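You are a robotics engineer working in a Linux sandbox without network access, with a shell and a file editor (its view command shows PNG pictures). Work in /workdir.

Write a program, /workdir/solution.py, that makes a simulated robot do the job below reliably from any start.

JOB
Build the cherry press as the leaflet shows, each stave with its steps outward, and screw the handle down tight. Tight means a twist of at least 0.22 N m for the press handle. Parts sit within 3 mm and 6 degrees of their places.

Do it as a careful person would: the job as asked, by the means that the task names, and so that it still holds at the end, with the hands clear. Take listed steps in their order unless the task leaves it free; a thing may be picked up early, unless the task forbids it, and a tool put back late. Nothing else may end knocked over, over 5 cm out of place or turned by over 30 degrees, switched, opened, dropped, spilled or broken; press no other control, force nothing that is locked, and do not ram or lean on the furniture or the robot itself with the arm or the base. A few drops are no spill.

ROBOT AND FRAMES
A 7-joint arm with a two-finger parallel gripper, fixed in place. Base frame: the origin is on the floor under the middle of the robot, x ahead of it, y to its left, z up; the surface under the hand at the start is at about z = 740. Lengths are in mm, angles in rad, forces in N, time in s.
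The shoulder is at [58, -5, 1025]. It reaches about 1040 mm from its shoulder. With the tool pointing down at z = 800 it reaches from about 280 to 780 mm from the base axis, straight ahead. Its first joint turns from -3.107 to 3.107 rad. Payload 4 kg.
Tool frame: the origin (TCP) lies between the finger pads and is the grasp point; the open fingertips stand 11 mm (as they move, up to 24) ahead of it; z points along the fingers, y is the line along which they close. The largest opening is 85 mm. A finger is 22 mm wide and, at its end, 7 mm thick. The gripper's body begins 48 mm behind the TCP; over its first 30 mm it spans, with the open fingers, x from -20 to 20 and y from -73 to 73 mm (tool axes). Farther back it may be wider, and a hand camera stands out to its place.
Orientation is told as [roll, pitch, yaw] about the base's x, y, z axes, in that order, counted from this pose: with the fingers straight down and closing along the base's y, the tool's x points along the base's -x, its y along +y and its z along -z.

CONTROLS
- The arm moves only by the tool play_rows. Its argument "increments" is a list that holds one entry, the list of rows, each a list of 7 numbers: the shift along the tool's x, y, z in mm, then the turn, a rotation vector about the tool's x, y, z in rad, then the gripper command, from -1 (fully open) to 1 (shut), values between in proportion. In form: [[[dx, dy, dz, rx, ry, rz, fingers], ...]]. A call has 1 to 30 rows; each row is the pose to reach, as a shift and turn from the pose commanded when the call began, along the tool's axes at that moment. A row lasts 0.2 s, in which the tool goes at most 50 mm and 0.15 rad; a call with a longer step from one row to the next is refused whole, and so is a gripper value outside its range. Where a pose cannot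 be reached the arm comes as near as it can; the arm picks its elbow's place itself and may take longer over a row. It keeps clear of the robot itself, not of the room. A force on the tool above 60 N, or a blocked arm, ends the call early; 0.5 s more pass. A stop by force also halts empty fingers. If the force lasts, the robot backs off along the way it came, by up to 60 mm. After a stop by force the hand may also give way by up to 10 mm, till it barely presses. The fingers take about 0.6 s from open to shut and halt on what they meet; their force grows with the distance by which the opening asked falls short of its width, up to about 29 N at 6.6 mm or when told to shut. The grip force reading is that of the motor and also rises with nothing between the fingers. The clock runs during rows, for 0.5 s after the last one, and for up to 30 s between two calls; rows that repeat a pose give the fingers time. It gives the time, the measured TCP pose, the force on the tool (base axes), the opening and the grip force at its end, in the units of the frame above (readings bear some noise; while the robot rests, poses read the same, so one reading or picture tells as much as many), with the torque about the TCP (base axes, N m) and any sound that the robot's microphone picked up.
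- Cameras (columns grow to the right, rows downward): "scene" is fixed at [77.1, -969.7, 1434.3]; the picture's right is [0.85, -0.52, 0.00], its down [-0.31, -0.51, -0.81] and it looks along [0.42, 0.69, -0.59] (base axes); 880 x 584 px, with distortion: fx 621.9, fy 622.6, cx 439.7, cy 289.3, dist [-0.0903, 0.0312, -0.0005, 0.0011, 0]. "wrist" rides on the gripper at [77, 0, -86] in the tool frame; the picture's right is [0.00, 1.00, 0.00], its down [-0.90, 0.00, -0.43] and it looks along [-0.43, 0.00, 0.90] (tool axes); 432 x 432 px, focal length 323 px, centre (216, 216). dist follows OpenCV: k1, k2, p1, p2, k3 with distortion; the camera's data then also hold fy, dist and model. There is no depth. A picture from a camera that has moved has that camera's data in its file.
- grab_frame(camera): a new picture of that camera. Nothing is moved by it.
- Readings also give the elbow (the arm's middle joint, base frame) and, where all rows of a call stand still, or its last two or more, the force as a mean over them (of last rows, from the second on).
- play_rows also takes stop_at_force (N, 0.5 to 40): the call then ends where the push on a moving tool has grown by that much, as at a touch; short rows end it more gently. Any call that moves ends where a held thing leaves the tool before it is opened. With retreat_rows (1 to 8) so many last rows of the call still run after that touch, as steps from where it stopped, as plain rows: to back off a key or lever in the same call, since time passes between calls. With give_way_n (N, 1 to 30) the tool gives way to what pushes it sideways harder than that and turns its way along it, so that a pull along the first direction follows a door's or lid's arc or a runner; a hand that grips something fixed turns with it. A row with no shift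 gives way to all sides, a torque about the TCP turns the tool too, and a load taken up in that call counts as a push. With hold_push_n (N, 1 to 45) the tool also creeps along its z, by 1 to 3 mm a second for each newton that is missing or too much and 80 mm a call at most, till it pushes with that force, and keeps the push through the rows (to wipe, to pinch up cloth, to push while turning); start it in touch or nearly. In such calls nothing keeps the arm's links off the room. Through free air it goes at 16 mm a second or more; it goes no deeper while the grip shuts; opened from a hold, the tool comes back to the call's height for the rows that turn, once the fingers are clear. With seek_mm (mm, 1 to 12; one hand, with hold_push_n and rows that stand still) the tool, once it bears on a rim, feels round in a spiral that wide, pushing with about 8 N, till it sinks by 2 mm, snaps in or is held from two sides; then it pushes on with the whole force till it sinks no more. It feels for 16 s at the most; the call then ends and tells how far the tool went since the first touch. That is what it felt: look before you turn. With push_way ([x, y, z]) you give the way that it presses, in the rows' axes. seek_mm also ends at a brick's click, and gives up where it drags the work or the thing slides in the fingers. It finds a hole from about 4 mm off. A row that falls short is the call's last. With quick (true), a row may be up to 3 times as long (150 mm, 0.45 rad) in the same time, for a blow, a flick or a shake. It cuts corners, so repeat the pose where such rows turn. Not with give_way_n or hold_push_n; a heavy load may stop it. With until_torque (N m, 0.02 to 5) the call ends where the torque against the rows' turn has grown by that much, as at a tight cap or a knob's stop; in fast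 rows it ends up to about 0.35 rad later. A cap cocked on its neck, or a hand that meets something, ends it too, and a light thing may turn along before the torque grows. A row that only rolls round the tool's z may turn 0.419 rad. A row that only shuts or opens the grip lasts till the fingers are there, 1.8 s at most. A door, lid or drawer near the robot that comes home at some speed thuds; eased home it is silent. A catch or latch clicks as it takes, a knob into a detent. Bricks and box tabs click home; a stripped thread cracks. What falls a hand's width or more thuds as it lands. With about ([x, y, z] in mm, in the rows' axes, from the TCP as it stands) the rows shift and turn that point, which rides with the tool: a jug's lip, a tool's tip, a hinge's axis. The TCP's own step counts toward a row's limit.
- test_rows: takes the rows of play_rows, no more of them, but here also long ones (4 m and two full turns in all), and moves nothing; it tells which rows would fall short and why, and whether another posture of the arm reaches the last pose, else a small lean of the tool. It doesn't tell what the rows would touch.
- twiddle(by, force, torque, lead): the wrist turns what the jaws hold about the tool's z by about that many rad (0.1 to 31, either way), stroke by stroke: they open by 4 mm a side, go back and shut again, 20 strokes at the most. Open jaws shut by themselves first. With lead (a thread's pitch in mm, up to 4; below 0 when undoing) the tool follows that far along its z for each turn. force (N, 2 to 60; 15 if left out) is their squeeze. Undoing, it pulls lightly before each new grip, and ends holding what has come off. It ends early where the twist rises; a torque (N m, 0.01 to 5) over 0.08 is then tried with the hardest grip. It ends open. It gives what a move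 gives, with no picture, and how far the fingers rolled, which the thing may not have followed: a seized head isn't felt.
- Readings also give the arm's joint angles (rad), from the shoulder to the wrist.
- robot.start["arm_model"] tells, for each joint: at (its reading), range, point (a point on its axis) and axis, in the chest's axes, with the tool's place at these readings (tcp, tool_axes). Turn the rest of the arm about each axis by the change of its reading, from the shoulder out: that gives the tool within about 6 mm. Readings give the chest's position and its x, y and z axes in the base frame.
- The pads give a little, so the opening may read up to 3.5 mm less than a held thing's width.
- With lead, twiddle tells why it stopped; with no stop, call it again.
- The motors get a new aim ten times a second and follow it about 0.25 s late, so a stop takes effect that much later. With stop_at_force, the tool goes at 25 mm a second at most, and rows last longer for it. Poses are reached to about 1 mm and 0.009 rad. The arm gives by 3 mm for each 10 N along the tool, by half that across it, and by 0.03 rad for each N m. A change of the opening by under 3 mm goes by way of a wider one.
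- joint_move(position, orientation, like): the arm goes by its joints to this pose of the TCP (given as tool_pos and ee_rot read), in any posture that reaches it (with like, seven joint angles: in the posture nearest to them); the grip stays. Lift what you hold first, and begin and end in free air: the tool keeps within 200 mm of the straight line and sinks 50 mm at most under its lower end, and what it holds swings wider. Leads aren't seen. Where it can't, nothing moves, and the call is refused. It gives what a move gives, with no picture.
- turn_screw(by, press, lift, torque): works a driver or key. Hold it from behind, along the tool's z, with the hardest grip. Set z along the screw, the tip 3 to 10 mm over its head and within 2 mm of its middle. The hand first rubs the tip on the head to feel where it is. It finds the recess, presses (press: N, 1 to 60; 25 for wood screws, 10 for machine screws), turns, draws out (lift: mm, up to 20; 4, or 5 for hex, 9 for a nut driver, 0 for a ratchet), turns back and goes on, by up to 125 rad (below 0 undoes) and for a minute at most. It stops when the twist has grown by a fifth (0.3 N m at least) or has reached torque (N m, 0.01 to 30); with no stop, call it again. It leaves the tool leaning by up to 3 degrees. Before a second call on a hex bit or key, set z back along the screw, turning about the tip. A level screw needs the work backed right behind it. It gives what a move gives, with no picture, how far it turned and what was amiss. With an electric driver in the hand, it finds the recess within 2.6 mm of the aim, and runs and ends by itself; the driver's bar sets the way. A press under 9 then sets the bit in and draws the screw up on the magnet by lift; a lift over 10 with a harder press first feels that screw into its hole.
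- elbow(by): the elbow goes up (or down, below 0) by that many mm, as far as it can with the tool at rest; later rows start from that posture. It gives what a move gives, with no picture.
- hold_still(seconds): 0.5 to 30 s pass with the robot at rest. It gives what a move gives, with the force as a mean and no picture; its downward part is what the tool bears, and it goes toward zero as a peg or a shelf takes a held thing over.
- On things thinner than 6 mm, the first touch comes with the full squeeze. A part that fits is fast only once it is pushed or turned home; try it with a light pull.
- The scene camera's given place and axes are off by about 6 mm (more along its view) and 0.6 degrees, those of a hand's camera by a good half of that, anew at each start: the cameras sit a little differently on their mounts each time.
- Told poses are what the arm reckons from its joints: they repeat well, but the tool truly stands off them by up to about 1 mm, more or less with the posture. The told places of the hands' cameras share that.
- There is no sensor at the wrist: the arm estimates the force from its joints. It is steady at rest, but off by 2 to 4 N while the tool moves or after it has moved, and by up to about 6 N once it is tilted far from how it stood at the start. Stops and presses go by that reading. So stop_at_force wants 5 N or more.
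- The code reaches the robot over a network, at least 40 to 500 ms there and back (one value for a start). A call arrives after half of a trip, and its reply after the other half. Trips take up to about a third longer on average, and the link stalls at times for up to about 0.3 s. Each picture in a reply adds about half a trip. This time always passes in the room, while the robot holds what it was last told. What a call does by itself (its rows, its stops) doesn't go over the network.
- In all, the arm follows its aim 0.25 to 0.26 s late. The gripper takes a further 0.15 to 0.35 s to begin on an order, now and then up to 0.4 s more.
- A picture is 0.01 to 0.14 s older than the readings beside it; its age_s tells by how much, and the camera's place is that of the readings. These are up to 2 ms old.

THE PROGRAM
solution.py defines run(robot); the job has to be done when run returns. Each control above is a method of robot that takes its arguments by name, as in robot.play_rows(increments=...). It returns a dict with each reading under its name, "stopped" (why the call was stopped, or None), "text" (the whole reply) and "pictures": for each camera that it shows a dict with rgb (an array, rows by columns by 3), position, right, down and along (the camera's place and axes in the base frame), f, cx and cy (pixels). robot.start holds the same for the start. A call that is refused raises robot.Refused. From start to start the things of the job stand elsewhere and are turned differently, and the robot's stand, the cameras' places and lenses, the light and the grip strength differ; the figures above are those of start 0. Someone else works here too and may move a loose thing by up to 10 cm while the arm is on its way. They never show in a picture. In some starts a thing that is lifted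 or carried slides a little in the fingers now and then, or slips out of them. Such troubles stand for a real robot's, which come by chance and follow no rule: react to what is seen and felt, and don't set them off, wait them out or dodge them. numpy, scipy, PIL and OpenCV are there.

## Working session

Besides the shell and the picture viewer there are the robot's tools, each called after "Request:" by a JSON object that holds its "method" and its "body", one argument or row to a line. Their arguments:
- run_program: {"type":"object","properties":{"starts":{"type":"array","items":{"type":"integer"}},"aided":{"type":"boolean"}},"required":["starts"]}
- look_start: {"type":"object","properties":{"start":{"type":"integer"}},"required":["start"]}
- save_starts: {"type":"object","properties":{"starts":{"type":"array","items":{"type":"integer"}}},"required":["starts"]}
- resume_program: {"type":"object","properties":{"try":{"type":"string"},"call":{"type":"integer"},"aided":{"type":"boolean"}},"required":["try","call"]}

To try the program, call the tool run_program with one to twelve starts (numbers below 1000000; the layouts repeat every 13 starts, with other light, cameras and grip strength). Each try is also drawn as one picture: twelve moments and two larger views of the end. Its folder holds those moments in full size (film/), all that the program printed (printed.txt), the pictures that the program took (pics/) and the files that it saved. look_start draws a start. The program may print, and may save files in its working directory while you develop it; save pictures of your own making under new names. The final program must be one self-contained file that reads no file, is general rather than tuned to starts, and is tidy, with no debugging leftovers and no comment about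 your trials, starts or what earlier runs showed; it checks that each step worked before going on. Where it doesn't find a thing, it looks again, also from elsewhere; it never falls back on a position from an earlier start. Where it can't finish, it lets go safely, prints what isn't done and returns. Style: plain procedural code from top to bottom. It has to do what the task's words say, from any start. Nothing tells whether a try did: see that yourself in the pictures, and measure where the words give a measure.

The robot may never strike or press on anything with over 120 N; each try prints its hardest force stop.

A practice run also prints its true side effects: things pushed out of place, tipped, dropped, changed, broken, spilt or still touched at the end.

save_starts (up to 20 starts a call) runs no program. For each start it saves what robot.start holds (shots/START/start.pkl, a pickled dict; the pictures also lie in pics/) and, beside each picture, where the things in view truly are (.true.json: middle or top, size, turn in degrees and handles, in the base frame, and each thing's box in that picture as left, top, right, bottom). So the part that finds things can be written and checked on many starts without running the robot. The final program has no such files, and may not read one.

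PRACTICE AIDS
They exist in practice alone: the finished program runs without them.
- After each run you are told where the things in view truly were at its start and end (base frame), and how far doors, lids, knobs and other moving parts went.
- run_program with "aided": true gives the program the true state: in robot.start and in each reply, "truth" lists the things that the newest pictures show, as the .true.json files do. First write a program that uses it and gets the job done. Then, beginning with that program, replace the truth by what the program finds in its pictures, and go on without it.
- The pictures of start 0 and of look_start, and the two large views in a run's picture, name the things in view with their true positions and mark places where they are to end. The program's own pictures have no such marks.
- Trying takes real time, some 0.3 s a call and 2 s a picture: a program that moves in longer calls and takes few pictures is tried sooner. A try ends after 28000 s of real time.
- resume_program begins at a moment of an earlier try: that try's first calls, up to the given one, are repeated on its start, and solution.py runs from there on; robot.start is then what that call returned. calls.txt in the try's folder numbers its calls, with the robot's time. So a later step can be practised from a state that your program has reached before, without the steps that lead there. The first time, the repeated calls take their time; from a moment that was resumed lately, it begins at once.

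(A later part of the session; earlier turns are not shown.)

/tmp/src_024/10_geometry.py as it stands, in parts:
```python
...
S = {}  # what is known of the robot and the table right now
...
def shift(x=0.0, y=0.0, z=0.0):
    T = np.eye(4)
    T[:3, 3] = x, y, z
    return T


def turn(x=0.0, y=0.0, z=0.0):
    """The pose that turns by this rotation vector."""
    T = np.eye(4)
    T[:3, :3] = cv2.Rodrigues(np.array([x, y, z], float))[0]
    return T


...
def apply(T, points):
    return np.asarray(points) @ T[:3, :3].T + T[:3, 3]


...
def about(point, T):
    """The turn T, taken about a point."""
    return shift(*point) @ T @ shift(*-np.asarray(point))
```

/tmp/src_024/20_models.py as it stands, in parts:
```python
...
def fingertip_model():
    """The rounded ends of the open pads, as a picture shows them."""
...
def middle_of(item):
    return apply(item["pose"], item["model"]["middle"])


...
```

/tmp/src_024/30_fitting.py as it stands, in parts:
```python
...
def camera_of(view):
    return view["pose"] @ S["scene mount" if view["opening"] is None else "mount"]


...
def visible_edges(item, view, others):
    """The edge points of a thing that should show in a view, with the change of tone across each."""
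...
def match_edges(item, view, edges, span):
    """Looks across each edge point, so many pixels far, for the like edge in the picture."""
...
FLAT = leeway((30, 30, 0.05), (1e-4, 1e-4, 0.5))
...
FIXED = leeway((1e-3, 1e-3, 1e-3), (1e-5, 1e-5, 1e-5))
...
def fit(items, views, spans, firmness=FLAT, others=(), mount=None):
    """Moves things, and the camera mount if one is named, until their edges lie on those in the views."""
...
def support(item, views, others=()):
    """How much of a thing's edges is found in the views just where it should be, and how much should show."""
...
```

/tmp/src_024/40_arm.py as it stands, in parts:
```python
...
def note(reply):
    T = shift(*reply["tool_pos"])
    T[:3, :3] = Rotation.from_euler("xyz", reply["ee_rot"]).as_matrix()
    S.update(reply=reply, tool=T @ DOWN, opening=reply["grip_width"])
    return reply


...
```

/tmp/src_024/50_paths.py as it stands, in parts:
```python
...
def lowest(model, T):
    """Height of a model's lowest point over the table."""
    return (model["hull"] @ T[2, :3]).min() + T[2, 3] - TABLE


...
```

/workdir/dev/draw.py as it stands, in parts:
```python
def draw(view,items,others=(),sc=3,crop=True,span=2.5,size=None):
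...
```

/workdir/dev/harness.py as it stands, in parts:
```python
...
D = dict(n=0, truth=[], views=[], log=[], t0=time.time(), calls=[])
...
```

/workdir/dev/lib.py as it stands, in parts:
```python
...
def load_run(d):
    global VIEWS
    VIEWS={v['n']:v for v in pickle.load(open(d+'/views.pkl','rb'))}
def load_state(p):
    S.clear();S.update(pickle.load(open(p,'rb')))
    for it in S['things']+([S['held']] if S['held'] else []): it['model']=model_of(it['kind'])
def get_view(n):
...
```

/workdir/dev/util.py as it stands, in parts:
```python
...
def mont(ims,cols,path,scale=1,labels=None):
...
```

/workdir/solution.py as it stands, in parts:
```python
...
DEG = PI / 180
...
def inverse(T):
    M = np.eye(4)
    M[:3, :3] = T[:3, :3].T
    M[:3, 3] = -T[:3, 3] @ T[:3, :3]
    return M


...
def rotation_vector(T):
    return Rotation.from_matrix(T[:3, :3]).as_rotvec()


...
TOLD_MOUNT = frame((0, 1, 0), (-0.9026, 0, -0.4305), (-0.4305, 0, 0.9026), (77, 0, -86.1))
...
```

```bash
cd /workdir && cp /tmp/solution_final_023.py solution.py; sed -n 66,120p src/65_knowing.py; W=130 dev/lg.sh 025_start179 0 175 | head -70; python3 - <<'E'
exec(open('/workdir/dev/lib.py').read())
np.set_printoptions(precision=1,suppress=True,linewidth=170)
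for d in sorted(glob.glob('runs/018_*')+glob.glob('runs/022_*')+glob.glob('runs/025_*')):
    st=pickle.load(open(sorted(glob.glob(d+'/state_*'))[-1],'rb'));M=inverse(TOLD_MOUNT)@st['mount']
    print(d[5:],M[:3,3],rotation_vector(M)/DEG)
E
```

```text
            item.update(seat=target["seat"], pose=target["pose"])
    return "seat" in item


def calibrate(views):
    """Finds the hand camera's true mount, and the way the pan is turned, from views with the hand turned every way.

    The fingertips count too: they are what all the views have in common.
    """
    pan, aloft = S["pan"], shift(z=2000)
    close = look_around(apply(pan["pose"], cylinder(70, 60, 80, 8)), 270, (27, 27, 14, 40, 27), [pan], twist=6)
    tones = np.median([view["tones"] for view in close + views], 0)
    common = views[0] | {"tones": tones, "pose": aloft, "of fingers": True}
    sure = [item for item in S["things"] if item["edges"] > 0.7 and abs(lowest(item["model"], item["pose"])) < 0.2]
    sure = [pan] + [item for item in sure if item["kind"] in ("rack", "wide hoop", "block", "plunger")]
    fit(sure, close + views, (5, 3), FLAT, S["things"], "mount")
    turns = [pan["pose"] @ turn(z=angle * DEG) for angle in range(0, 360, 15)]
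    pan.update(best_fit("pan", turns, close[2:] + views_of(middle_of(pan), views, 1), things_without(pan), FLAT))
    tips = dict(kind="hand", pose=aloft, model=fingertip_model(), firmness=FIXED)
    fit(sure + [tips], close + views + 20 * [common], (7, 3, 2, 2), FLAT, S["things"], "mount")


def take_stock(offset=0.0):
    """Surveys the table and finds all that is not built in yet. Tells whether the pan and rack were found."""
    back_out(85)
    scene, *views = survey(offset)
    first = "rack" not in S
    if first:
        map_table([scene] + views)
        S["things"] = []
        for kind in ("pan", "rack"):
            item = find(kind, views, S["table middle"], S["table half"], S["things"])
            if item is None:
                return False
            S[kind] = item
            S["things"].append(item)
            fit(S["things"], views, (8, 6, 4, 3, 2), mount="mount")
            judge(item, views, S["things"])
    S["things"] = things_without(*loose())
    missing = list(KIT)
    for item in built():
        missing.remove(item["kind"])
    for kind in missing:
        item = find(kind, views, S["table middle"], S["table half"], S["things"])
        S["things"] += [item] if item else []
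    if first:
        fit(S["things"], [scene], (12, 8, 5, 3), FIXED, mount="scene mount")
    map_clutter([scene] + views)
    if first:
        calibrate(views)
    return True


def inspect(item):
    """Looks closely at a loose part and those around it. Tells whether the part is still about."""
44 plan stave e0.87 at[566. 179. 749.] d[ 0.2 -1.6 -0.2] tilt 90/90 (rack width 5.06)
49 pregrasp 0.922 0.972 [ 0.1 0.1 -0. ]
53 slid (6 0.008) 0.656 0.921 343 402
53 hold 0.921 [ 1.5 0.1 -3.4] [ 0.1 0.6 -0.2] 34
57 hold 0.756 [-0.2 -0.1 0.3] [-0.1 -0.2 0.1] 34
57 fixture 0.916 [0.3 0.5 0. ] [-0.2 -0. -0.1]
59 hold 0.775 [ 0. -0. -0.] [ 0. -0. -0.] 34
59 fixture 0.903 [0.1 0.6 0.1] [-0.1 0. -0. ]
61 ! play_rows stopped in row 7: force
61 down -5 [-0.2 0.1 10.7] [2.5, -2.1, -0.4] [0.29, 0.32, 0.52]
62 hold 0.751 [ 0.5 0. -0.5] [-0.1 1.1 0.1] 34
62 high 10.1
71 relocate rack 0.883 [ 0.2 -0.1 0. ]
74 hold 0.765 [-0.3 0. 0.2] [ 0. -0.3 0. ] 34
74 fixture 0.929 [-0.2 0.6 -0.2] [-0.1 -0. -0. ]
76 hold 0.705 [-0.2 -0. 0.3] [ 0. -0.3 -0. ] 34
76 fixture 0.908 [-0.1 0.5 0.1] [-0.1 0. -0. ]
78 down -5 [ 0.4 -0. 0.6] [-0.8, -2.5, 5.7] [0.31, 0.05, 0.49]
79 hold 0.739 [ 0. -0. 0.] [-0. -0.1 -0. ] 34
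82 plan stave e0.74 at[778. 123. 801.] d[-3.9 -3.9 0.5] tilt 0/0 (pan top 0.543)
90 pregrasp 0.0993 0.709 [ 2.4 -0.5 0. ]
97 again stave e0.68 at[783. 126. 800.] d[ 0.8 -1.5 0.1] tilt 0/0 stave e0.68 at[783. 126. 800.] d[ 0.7 -1.3 0. ] tilt 0/0
99 rack 0.898 [3. 1.9 0. ]
99 plan stave e0.75 at[783. 126. 800.] d[ 0.8 -1.4 0.3] tilt 0/0 (pan top 0.528)
106 pregrasp 0.731 0.952 [ 0.3 -0.2 -0. ]
110 hold 0.751 [ 0.8 0. -0.6] [ 0.2 0.9 -0.1] 10.1
115 slid (6 0.008) 0.545 0.65 130 161
115 hold 0.65 [ 2.3 0.2 -4.5] [ 0. -1.1 0.1] 10.1
117 hold 0.653 [-0.6 -0. -0.2] [ 0.1 0.2 -0.1] 10.1
117 fixture 0.79 [-0.3 0.2 0.4] [-0.1 0.1 -0.1]
119 hold 0.656 [ 0. 0. -0.] [-0.1 0.1 0.1] 10.1
119 fixture 0.797 [-0.2 0.2 0.5] [-0.1 0.2 -0.1]
121 ! play_rows stopped in row 6: force
121 down -5 [ 0.6 0.4 13.2] [-0.2, 1.0, -2.0] [-0.19, -0.06, 0.12]
122 hold 0.629 [ 0.2 -0. 0.4] [ 0.1 -0.3 -0. ] 10.1
122 high 11.2
131 relocate pan 0.814 [-0.1 0.1 -0.1]
135 hold 0.684 [-0.2 -0. -0. ] [-0. -0.1 -0.1] 10.1
135 fixture 0.746 [-0. -0. 0.4] [-0. -0. -0.1]
137 hold 0.699 [ 0. -0. -0.1] [ 0.1 0.1 -0.1] 10.1
137 fixture 0.767 [ 0.1 -0.1 0.2] [ 0. -0.1 -0.1]
139 ! play_rows stopped in row 6: force
139 down -5 [ 0. -0.7 13.3] [1.2, -0.5, 0.3] [0.18, 0.23, 0.16]
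140 hold 0.674 [0.1 0.1 0.1] [-0.1 -0. 0.1] 10.1
140 high 11.3
144 hold 0.679 [-0.2 0. -0.3] [-0.1 0.2 -0.1] 10.1
144 fixture 0.753 [-0.1 -0.2 0.3] [ 0. -0.1 -0.1]
146 hold 0.668 [ 0.1 -0. 0.2] [ 0. -0.1 0. ] 10.1
146 fixture 0.764 [0.1 0. 0.3] [ 0. -0. -0.]
148 ! play_rows stopped in row 6: force
148 down -5 [-0.3 0.3 13.2] [1.3, -0.6, 0.6] [0.13, 0.16, 0.26]
149 hold 0.654 [0.2 0. 0.2] [ 0. -0.1 0.1] 10.1
149 high 11
153 hold 0.681 [-0.2 -0. -0.2] [-0.1 0. -0. ] 10.1
153 fixture 0.763 [-0.4 -0.4 0.2] [ 0. -0.1 -0.1]
155 hold 0.683 [-0.1 -0. -0.1] [ 0.1 0.1 -0.1] 10.1
155 fixture 0.763 [-0.1 0. 0.2] [ 0. -0. -0.1]
157 ! play_rows stopped in row 9: force
157 down -5 [-0.7 -0.4 2.5] [-0.7, -0.8, 0.3] [0.08, 0.23, 0.36]
158 hold 0.687 [ 0.2 0.2 -0.1] [-0. 0.1 0.1] 10.1
162 left stave e0.68 at[ 677. -145. 843.] d[ 0.1 -0.5 -1.5] tilt 0/0 [ 1.2 0.7 -1.1] [ 0.2 -0.2 -0.1] True
171 plan stave e0.90 at[639. 134. 749.] d[ 0.1 -1.8 -0.2] tilt 90/90 (None width 7.82)
175 pregrasp 0.887 0.967 [ 0.5 -0.4 0. ]
018_start130 [-0.6 -0.2  9.5] [ 0.1  0.4 -0.5]
018_start131 [-4.3 -1.   4. ] [ 0.3 -0.3  0.4]
018_start132 [-1.7 -4.6  0.8] [ 0.  -0.1 -0. ]
018_start133 [-1.8 -3.1 -4.1] [0.5 0.3 0.1]
018_start134 [-0.1  0.6 -5.8] [-0.   0.1 -0.2]
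018_start135 [ 4.5 -1.3 -1.2] [0.  0.2 0.1]
018_start136 [1.8 2.5 0.1] [ 0.2 -0.3 -0. ]
018_start137 [ 3.4  1.  -4.1] [-0.1 -0.1 -0. ]
018_start138 [ 0.7 -1.2  1.9] [-0.   0.2  0.4]
018_start139 [-0.1  2.6 -7. ] [ 0.1  0.1 -0.2]
018_start140 [-1.9 -0.9 -3.2] [ 0.1  0.  -0. ]
018_start142 [ 0.7 -1.3 -1.5] [-0.1 -0.3  0.3]
022_start143 [ 3.  -1.6 -1.9] [ 0.4  0.  -0. ]
022_start144 [-2.2  2.6 -1.5] [0.3 0.  0. ]
022_start145 [4.  0.6 0.1] [0.2 0.4 0.1]
022_start146 [ 2.8 -1.8  0. ] [-0.4 -0.3 -0.2]
022_start147 [3.6 2.7 2.4] [0.2 0.  0.1]
022_start148 [-2.4  0.9 -5.9] [-0.   0.2  0.5]
022_start150 [-4.6 -0.6  2.9] [-0.1 -0.1 -0.1]
022_start151 [-2.1  0.4  7. ] [-0.2 -0.1  0.1]
022_start152 [-4.1  4.   7.7] [ 0.1 -0.2  0.2]
022_start153 [-3.2  0.   2.8] [ 0.4 -0.1 -0.1]
022_start154 [ 0.8 -1.2 -3.8] [-0.4 -0.1  0.4]
022_start155 [ 2.6 -0.7  1.4] [-0.1  0.1 -0.1]
025_start179 [  4.7   0.5 -11.9] [ 0.3 -0.1 -0. ]
```

```bash
cd /workdir && ls runs/025_start179 | head -20; grep -n "def fingertip_model" -B16 -A14 src/20_models.py; cat > dev/recal.py <<'E'
exec(open('/workdir/dev/lib.py').read())
np.set_printoptions(precision=2,suppress=True,linewidth=170)
def show(t):
    M=inverse(TOLD_MOUNT)@S['mount'];print(t,M[:3,3],rotation_vector(M)/DEG,'pan',S['pan']['pose'][:2,3],'sup',[round(float(np.divide(*support(i,views,S['things']))),2) for i in sure],'tips %.2f'%np.divide(*support(tips,[common])))
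def setup(name):
    global views,sure,tips,common,d
    d=glob.glob('runs/'+name)[0];load_run(d);st=sorted(glob.glob(d+'/state_*'))[0];n=int(st[-8:-4]);load_state(st);m=S['mount']
    views=[get_view(k) for k in VIEWS if k<=n and VIEWS[k]['cam']=='wrist'];S['mount']=m
    pan, aloft = S["pan"], shift(z=2000)
    tones = np.median([view["tones"] for view in views], 0)
    common = views[0] | {"tones": tones, "pose": aloft, "of fingers": True,'rgb':np.median([view["rgb"] for view in views], 0)}
    sure = [item for item in S["things"] if item["edges"] > 0.7 and abs(lowest(item["model"], item["pose"])) < 0.2]
    sure = [pan] + [item for item in sure if item["kind"] in ("rack", "wide hoop", "block", "plunger")]
    tips = dict(kind="hand", pose=aloft, model=fingertip_model(), firmness=FIXED)
if __name__=='__main__':
    setup(sys.argv[1]);print(len(views),[i['kind'] for i in sure]);show('as run')
    ims=[draw(common,[tips],crop=False,sc=2)[440:800]]
    for k in range(3):
        fit(sure, views, (3, 2, 2), FLAT, S["things"], "mount");show('no tips')
    ims.append(draw(common,[tips],crop=False,sc=2)[440:800])
    for k in range(3):
        fit(sure + [tips], views + 20 * [common], (7, 3, 2, 2), FLAT, S["things"], "mount");show('again')
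    ims.append(draw(common,[tips],crop=False,sc=2)[440:800]);mont(ims,1,'v/a.png')
E
python3 dev/recal.py 025_start179
```

```text
calls.pkl
calls.txt
film
film.png
log.txt
pics
printed.txt
solution.py
state_0039.pkl
state_0082.pkl
state_0090.pkl
state_0162.pkl
state_0187.pkl
state_0211.pkl
state_0277.pkl
state_0281.pkl
views.pkl
165-                solids=np.array(solids), holes=holes, colours=np.array(colours, float), corners=corners,
166-                marks=marks[:, :3], along=marks[:, 3:6], left=marks[:, 6:9], right=marks[:, 9:],
167-                hull=every[ConvexHull(every).vertices], low=every.min(0), high=every.max(0), middle=middle,
168-                radius=length(every - middle).max())
169-
170-
171-@functools.cache
172-def model_of(kind):
173-    return build(SHAPES[kind](), 4.0 if kind in ("pan", "rack") else 2.5)
174-
175-
176-@functools.cache
177-def finger_model(opening):
178-    return build(finger_shape(opening), 50.0)
179-
180-
181:def fingertip_model():
182-    """The rounded ends of the open pads, as a picture shows them."""
183-    a = np.linspace(0, PI / 2, 6)
184-    outline = zip(np.r_[7.9 + 2.2 * np.cos(a), 10.1], np.r_[8 + 2.2 * np.sin(a), -20])
185-    pad = np.vstack([box(-x, x, 42.5, 51, z, z) for x, z in outline])
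186-    model = build([piece(BLACK, pad * (1, side, 1)) for side in (-1, 1)], 1.0)
187-    shown = (model["marks"][:, 2] > -12) & (np.abs(model["marks"][:, 1]) < 48)
188-    return model | {key: model[key][shown] for key in ("marks", "along", "left", "right")}
189-
190-
191-@functools.cache
192-def hand_model(opening):
193-    return build(hand_shape(opening), 50.0)
194-
195-
16 ['pan', 'rack', 'plunger', 'block', 'block']
as run [  4.67   0.47 -11.89] [ 0.35 -0.05 -0.02] pan [ 638.39 -102.56] sup [0.78, 0.88, 0.88, 0.81, 0.75] tips 0.13
no tips [  4.58   0.37 -11.93] [ 0.33 -0.04 -0.02] pan [ 638.39 -102.56] sup [0.78, 0.88, 0.88, 0.81, 0.76] tips 0.11
no tips [  4.58   0.36 -11.93] [ 0.33 -0.04 -0.02] pan [ 638.4  -102.56] sup [0.78, 0.88, 0.88, 0.81, 0.76] tips 0.11
no tips [  4.58   0.36 -11.93] [ 0.33 -0.04 -0.02] pan [ 638.4  -102.56] sup [0.78, 0.88, 0.88, 0.81, 0.76] tips 0.11
again [  4.7   0.5 -11.9] [ 0.35 -0.05 -0.02] pan [ 638.39 -102.57] sup [0.78, 0.88, 0.88, 0.81, 0.76] tips 0.14
again [  4.75   0.55 -11.92] [ 0.36 -0.06 -0.02] pan [ 638.38 -102.57] sup [0.78, 0.88, 0.88, 0.81, 0.75] tips 0.14
again [  4.81   0.61 -11.93] [ 0.37 -0.07 -0.02] pan [ 638.37 -102.58] sup [0.78, 0.88, 0.88, 0.81, 0.75] tips 0.15
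```

View /workdir/v/a.png

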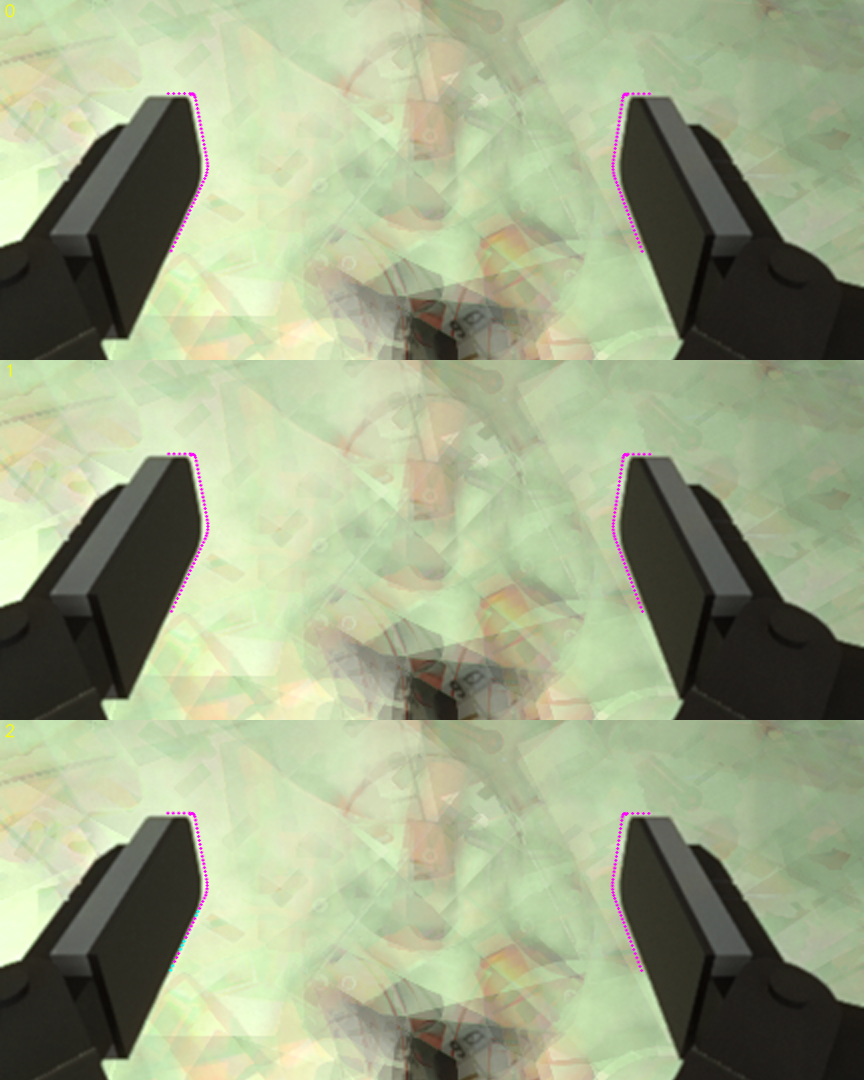

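```bash
cd /workdir && cat > dev/recal2.py <<'E'
__name__='x';exec(open('/workdir/dev/recal.py').read())
import re
def solve(free,usetips=True):
    # mount(6), focal scale, k1, world dz + flat poses
    x=dict(f=0.,k=0.,z=0.)
    for span in (4,3,2,2,2):
        pairs=[(k,v,visible_edges(it,v,S['things'])) for k,it in enumerate(sure) for v in views]+[(-1,common,visible_edges(tips,common,[]))]*usetips
        for _ in range(3):
            n=3*len(sure);A=np.diag([1e-4]*n+[1e-3]*3+[1e2]*3+[1 if 'f' in free else 1e16,1 if 'k' in free else 1e16,1e-3 if 'z' in free else 1e12,1,1]);b=np.zeros(n+11);E=W=0
            for k,v,e in pairs:
                if e is None: continue
                it=sure[k] if k>=0 else tips;sp=span if k>=0 else 4.5;m=match_edges(it,v,e,sp);cam=camera_of(v);loc=apply(inverse(cam),m['points'])
                pull=m['normal']*v['focal']/loc[:,2:];pull=np.c_[pull,-np.sum(pull*loc[:,:2],1)/loc[:,2]];w=pull@cam[:3,:3].T
                R=np.zeros((len(loc),n+11))
                if k>=0: R[:,3*k:3*k+2]=w[:,:2];R[:,3*k+2]=np.cross(m['points']-middle_of(it),w)[:,2];R[:,n+8]=w[:,2];R[:,n+9]=m['outward']
                R[:,n:n+3]=-pull;R[:,n+3:n+6]=-np.cross(loc,pull);r=m['pixels']-v['centre'];R[:,n+6]=np.sum(r*m['normal'],1);R[:,n+7]=R[:,n+6]*np.sum((r/v['focal'])**2,1)
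                sc=max(.5,sp/3);wt=m['weight']*m['found']/(1+(m['miss']/sc)**2)**2/sc**2*(1 if k>=0 else 100)
                A+=R.T@(R*wt[:,None]);b+=R.T@(wt*m['miss'])
            c=np.linalg.solve(A,b)
            for k,it in enumerate(sure): it['pose']=shift(c[3*k],c[3*k+1],c[n+8])@about(middle_of(it),turn(z=c[3*k+2]))@it['pose']
            S['mount']=S['mount']@shift(*c[n:n+3])@turn(*c[n+3:n+6]);x['f']+=c[n+6];x['k']+=c[n+7];x['z']+=c[n+8]
            for v in views+[common]: v['focal']=v['focal']*(1+c[n+6]);v['dist']=[x['k'],0,0,0,0]
    M=inverse(TOLD_MOUNT)@S['mount']
    return '%s: m%s f%+.2f%% k%+.3f z%+.2f sup %.3f tips %.2f'%(free,M[:3,3].round(1),100*x['f'],x['k'],x['z'],sup(),np.divide(*support(tips,[common])))
def sup(): return np.divide(*np.sum([support(i,views,S['things']) for i in sure],0))
name=sys.argv[1];setup(name)
m=match_edges(tips,common,visible_edges(tips,common,[]),4.5);side=np.abs(m['normal'][:,0])>.8
log=open(d+'/log.txt').read()
out='%s gap%+.1fpx sup %.3f high %d'%(name[-3:],np.median((m['miss']*m['outward'])[side]),sup(),len(re.findall(r' high (9|1\d)',log)))
for free in sys.argv[2:]:
    setup(name);out+=' | '+solve(free,'n' not in free)
print(out)
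E
nproc; python3 dev/recal2.py 025_start179 - z f fz fzk nf nz nfz | tr '|' '\n'; ls -d runs/018_* runs/022_* | sed 's#runs/##' | OMP_NUM_THREADS=1 OPENBLAS_NUM_THREADS=1 xargs -P 4 -I{} python3 dev/recal2.py {} z fz | sort
```

```text
2
179 gap-3.1px sup 0.798 high 7 
 -: m[  4.4   1.3 -10. ] f-0.00% k-0.000 z-0.00 sup 0.722 tips 0.48 
 z: m[ 4.4  0.7 -8.4] f-0.00% k-0.000 z-1.59 sup 0.663 tips 0.95 
 f: m[ 4.4  0.2 -6. ] f-1.73% k+0.000 z+0.00 sup 0.759 tips 0.96 
 fz: m[ 4.3  0.2 -5.8] f-1.86% k+0.000 z+0.40 sup 0.759 tips 0.96 
 fzk: m[ 4.3  0.2 -5.6] f-2.20% k+0.010 z+0.30 sup 0.765 tips 0.96 
 nf: m[  4.4   0.1 -10.7] f-0.42% k+0.000 z+0.00 sup 0.799 tips 0.20 
 nz: m[  4.6   0.4 -11.9] f-0.00% k-0.000 z-0.05 sup 0.799 tips 0.11 
 nfz: m[  4.5   0.2 -10.6] f-0.44% k+0.000 z+0.09 sup 0.798 tips 0.19
130 gap+0.6px sup 0.868 high 0 | z: m[-0.6 -0.2  9.1] f+0.00% k+0.000 z+0.13 sup 0.865 tips 0.95 | fz: m[-0.6 -0.2  8.9] f+0.18% k-0.000 z-0.08 sup 0.866 tips 0.96
131 gap+0.1px sup 0.804 high 0 | z: m[-4.3 -1.   3.9] f+0.00% k+0.000 z+0.12 sup 0.803 tips 0.96 | fz: m[-4.3 -0.9  3.8] f+0.04% k-0.000 z+0.07 sup 0.803 tips 0.97
132 gap+0.4px sup 0.832 high 0 | z: m[-1.6 -4.6  0.5] f+0.00% k-0.000 z+0.09 sup 0.830 tips 0.96 | fz: m[-1.7 -4.6  0.4] f+0.09% k-0.000 z+0.02 sup 0.830 tips 0.97
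133 gap+0.0px sup 0.833 high 0 | z: m[-1.8 -3.1 -4.1] f-0.00% k-0.000 z-0.05 sup 0.833 tips 0.97 | fz: m[-1.8 -3.1 -4. ] f-0.03% k-0.000 z-0.02 sup 0.833 tips 0.97
134 gap+0.2px sup 0.811 high 0 | z: m[-0.2  0.6 -6. ] f+0.00% k+0.000 z+0.03 sup 0.810 tips 0.97 | fz: m[-0.2  0.6 -6.2] f+0.12% k-0.000 z-0.04 sup 0.810 tips 0.97
135 gap+0.3px sup 0.854 high 0 | z: m[ 4.5 -1.3 -1.4] f+0.00% k-0.000 z+0.09 sup 0.853 tips 0.97 | fz: m[ 4.5 -1.3 -1.5] f+0.06% k-0.000 z+0.05 sup 0.853 tips 0.97
136 gap+0.2px sup 0.806 high 0 | z: m[ 1.8  2.6 -0.2] f+0.00% k+0.000 z+0.15 sup 0.800 tips 0.96 | fz: m[ 1.8  2.7 -0.6] f+0.21% k+0.000 z-0.08 sup 0.803 tips 0.96
137 gap+0.2px sup 0.861 high 0 | z: m[ 3.4  1.  -4.2] f-0.00% k-0.000 z+0.00 sup 0.861 tips 0.97 | fz: m[ 3.4  1.  -4.2] f-0.02% k-0.000 z+0.02 sup 0.860 tips 0.97
138 gap+0.0px sup 0.851 high 0 | z: m[ 0.7 -1.2  1.9] f-0.00% k-0.000 z-0.07 sup 0.852 tips 0.97 | fz: m[ 0.7 -1.2  2. ] f-0.07% k-0.000 z+0.00 sup 0.852 tips 0.97
139 gap-0.1px sup 0.778 high 0 | z: m[-0.1  2.6 -6.9] f-0.00% k-0.000 z-0.28 sup 0.779 tips 0.97 | fz: m[-0.1  2.6 -6.6] f-0.15% k+0.000 z-0.12 sup 0.780 tips 0.97
140 gap+0.3px sup 0.822 high 0 | z: m[-1.9 -0.9 -3.5] f+0.00% k+0.000 z+0.22 sup 0.820 tips 0.96 | fz: m[-1.9 -0.9 -3.7] f+0.11% k-0.000 z+0.12 sup 0.821 tips 0.97
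142 gap-0.1px sup 0.819 high 0 | z: m[ 0.7 -1.2 -1.3] f-0.00% k-0.000 z-0.12 sup 0.820 tips 0.97 | fz: m[ 0.7 -1.2 -1.2] f-0.09% k+0.000 z-0.06 sup 0.820 tips 0.97
143 gap+0.3px sup 0.818 high 0 | z: m[ 3.  -1.6 -2.2] f+0.00% k-0.000 z+0.19 sup 0.815 tips 0.96 | fz: m[ 3.  -1.6 -2.3] f+0.09% k-0.000 z+0.09 sup 0.816 tips 0.96
144 gap+0.2px sup 0.804 high 0 | z: m[-2.2  2.6 -1.7] f+0.00% k+0.000 z+0.10 sup 0.803 tips 0.97 | fz: m[-2.2  2.6 -1.9] f+0.08% k+0.000 z+0.03 sup 0.803 tips 0.97
145 gap+0.2px sup 0.796 high 0 | z: m[ 4.   0.6 -0. ] f-0.00% k-0.000 z-0.05 sup 0.797 tips 0.97 | fz: m[4.  0.6 0. ] f-0.03% k-0.000 z-0.02 sup 0.797 tips 0.97
146 gap+0.4px sup 0.855 high 0 | z: m[ 2.8 -1.8 -0.3] f+0.00% k+0.000 z+0.14 sup 0.851 tips 0.96 | fz: m[ 2.8 -1.8 -0.6] f+0.17% k-0.000 z-0.00 sup 0.853 tips 0.97
147 gap+0.1px sup 0.764 high 0 | z: m[3.7 2.7 2.4] f+0.00% k+0.000 z-0.38 sup 0.770 tips 0.96 | fz: m[3.7 2.8 2.1] f+0.21% k-0.000 z-0.54 sup 0.770 tips 0.96
148 gap+0.1px sup 0.835 high 0 | z: m[-2.4  1.  -6. ] f+0.00% k-0.000 z-0.12 sup 0.835 tips 0.97 | fz: m[-2.4  1.  -6.2] f+0.15% k-0.000 z-0.22 sup 0.836 tips 0.97
150 gap-0.1px sup 0.739 high 0 | z: m[-4.6 -0.6  3. ] f-0.00% k+0.000 z-0.07 sup 0.739 tips 0.96 | fz: m[-4.6 -0.6  3.1] f-0.08% k+0.000 z+0.03 sup 0.739 tips 0.96
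151 gap-0.3px sup 0.795 high 0 | z: m[-2.1  0.5  7.3] f-0.00% k-0.000 z-0.24 sup 0.794 tips 0.95 | fz: m[-2.1  0.4  7.6] f-0.25% k+0.000 z+0.03 sup 0.795 tips 0.96
152 gap+0.5px sup 0.795 high 1 | z: m[-4.1  4.   7.4] f+0.00% k-0.000 z+0.01 sup 0.790 tips 0.96 | fz: m[-4.1  4.   7.2] f+0.16% k-0.000 z-0.14 sup 0.791 tips 0.96
153 gap+0.3px sup 0.826 high 0 | z: m[-3.2  0.   2.7] f+0.00% k-0.000 z-0.10 sup 0.825 tips 0.97 | fz: m[-3.2  0.   2.5] f+0.10% k-0.000 z-0.18 sup 0.826 tips 0.97
154 gap-0.3px sup 0.766 high 1 | z: m[ 0.9 -1.2 -3.5] f-0.00% k-0.000 z-0.44 sup 0.764 tips 0.96 | fz: m[ 0.8 -1.3 -3. ] f-0.32% k+0.000 z-0.18 sup 0.767 tips 0.97
155 gap+0.1px sup 0.788 high 0 | z: m[ 2.6 -0.6  1.3] f+0.00% k+0.000 z-0.01 sup 0.788 tips 0.97 | fz: m[ 2.6 -0.6  1.1] f+0.10% k-0.000 z-0.08 sup 0.788 tips 0.97
```

```bash
cd /workdir && cat > /tmp/c.py <<'E'
__name__='x';exec(open('/workdir/dev/recal.py').read())
for name in ('025_start179','022_start153','018_start140'):
    setup(name);calls={c[0]:c for c in pickle.load(open(d+'/calls.pkl','rb'))}
    ks=[k for k in VIEWS if VIEWS[k]['cam']=='wrist']
    print(name,{k:v for k,v in VIEWS[ks[0]]['meta'].items() if k in('f','cx','cy','fy','dist')},views[0]['rgb'].shape,S['shoulder'])
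    for k,v in list(zip(ks,views))[:16 if name[-1]=='9' else 16]:
        r=calls[k][3]
        if 'tool_pos' not in r: r=calls[k-1][3]
        note(r);M=inverse(S['tool'])@v['pose'];m=S['mount']
        its=[dict(i,firmness=FIXED) for i in sure];s0=np.sum([support(i,[v],S['things']) for i in sure],0)
        fit(its,[v],(4,3,2,2),FIXED,[t for t in S['things'] if all(t is not i for i in sure)],'mount');D=inverse(m)@S['mount'];s1=np.sum([support(i,[v],S['things']) for i in sure],0);S['mount']=m
        if name[-1]=='9' or k>ks[10]: print(k,'told-vs-tool',M[:3,3].round(1),'open',r['grip_width'],'camz %.0f'%camera_of(v)[2,3],'own',D[:3,3].round(1),'%.2f->%.2f of %.0f'%(s0[0]/max(1,s0[1]),s1[0]/max(1,s1[1]),s0[1]))
E
python3 /tmp/c.py
```

```text
025_start179 {'f': 322.7, 'cx': 216.0, 'cy': 216.0} (432, 432, 3) [  60.     0.  1024.6]
6 told-vs-tool [-1.8 -0.8  3.4] open 85.1 camz 1194 own [0. 0. 0.] 0.00->0.00 of 0
8 told-vs-tool [-1.5  0.3  3.4] open 85.1 camz 1194 own [-2.1 -1.3  0.6] 0.88->0.88 of 103
10 told-vs-tool [-0.9 -0.1  3.7] open 85.1 camz 1193 own [-0.3 -1.8  0.7] 0.89->0.90 of 125
12 told-vs-tool [-2.  -0.1  4. ] open 85.1 camz 1198 own [ 0.3 -0.8 -2.4] 0.87->0.88 of 127
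14 told-vs-tool [-1.8 -0.   3.4] open 85.1 camz 1193 own [-0.4 -1.6 -0.5] 0.77->0.80 of 519
16 told-vs-tool [-0.8  0.8  3.2] open 85.1 camz 1194 own [-0.  -1.4 -0.5] 0.84->0.84 of 1089
18 told-vs-tool [-1.6 -0.2  3.5] open 85.1 camz 1198 own [-1.5  2.4 -1.7] 0.77->0.79 of 494
20 told-vs-tool [-1.3  0.4  3.5] open 85.1 camz 1198 own [-0.6  0.1 -1.4] 0.80->0.81 of 611
22 told-vs-tool [-1.2  0.2  3.7] open 85.1 camz 1193 own [-0.  -0.7 -0.2] 0.81->0.82 of 1177
24 told-vs-tool [-1.4  0.9  3.2] open 85.1 camz 1193 own [ 1.7 -0.1 -0.7] 0.85->0.86 of 643
26 told-vs-tool [-2.2  0.3  3.8] open 85.1 camz 1198 own [ 1.3 -1.2 -0.8] 0.87->0.88 of 236
28 told-vs-tool [-1.5 -0.1  3.4] open 85.1 camz 1046 own [ 0.5 -0.4  0.2] 0.81->0.82 of 1385
31 told-vs-tool [-0.6 -0.2  3.6] open 85.1 camz 1047 own [-0.2 -0.9  0.2] 0.80->0.81 of 1590
33 told-vs-tool [-1.8 -0.5  3.1] open 85.1 camz 1015 own [-0.6 -0.1  0.4] 0.78->0.78 of 1534
36 told-vs-tool [-1.7  0.4  3.4] open 85.1 camz 975 own [-0.3  0.4  0.4] 0.75->0.78 of 1273
39 told-vs-tool [-1.3 -0.1  3.2] open 85.1 camz 1048 own [0.4 0.1 0.5] 0.77->0.82 of 1421
022_start153 {'f': 322.7, 'cx': 216.0, 'cy': 216.0} (432, 432, 3) [  60.     0.  1024.8]
28 told-vs-tool [0.5 0.2 0.2] open 85.2 camz 1050 own [ 0.4 -0.7  0.3] 0.84->0.86 of 1386
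30 told-vs-tool [-0.1 -0.6  0.1] open 85.2 camz 975 own [-1.1 -0.3  0.1] 0.80->0.82 of 1222
33 told-vs-tool [-0.2  0.4  0.6] open 85.2 camz 975 own [ 0.7 -0.3  0.5] 0.82->0.85 of 1162
36 told-vs-tool [ 0.1 -0.4  0.6] open 85.2 camz 1071 own [-0.8 -1.   0.5] 0.84->0.85 of 1276
018_start140 {'f': 322.7, 'cx': 216.0, 'cy': 216.0} (432, 432, 3) [  60.    -0.1 1024.5]
27 told-vs-tool [-0.4  0.3  0.1] open 85.3 camz 1050 own [ 0.8 -0.4  0.4] 0.78->0.79 of 1472
30 told-vs-tool [ 0.2 -0.   0.4] open 85.3 camz 1050 own [ 0.2 -0.8  0.1] 0.86->0.86 of 1564
32 told-vs-tool [ 0.  -0.2 -0.3] open 85.3 camz 1016 own [-0.4 -0.4  0.5] 0.83->0.83 of 1523
35 told-vs-tool [-0.3 -0.3  0.4] open 85.3 camz 976 own [ 0.1 -0.3  0.5] 0.82->0.82 of 1275
38 told-vs-tool [-0.5  0.3  0.1] open 85.3 camz 1050 own [ 0.7 -0.   0.7] 0.84->0.85 of 1582
```

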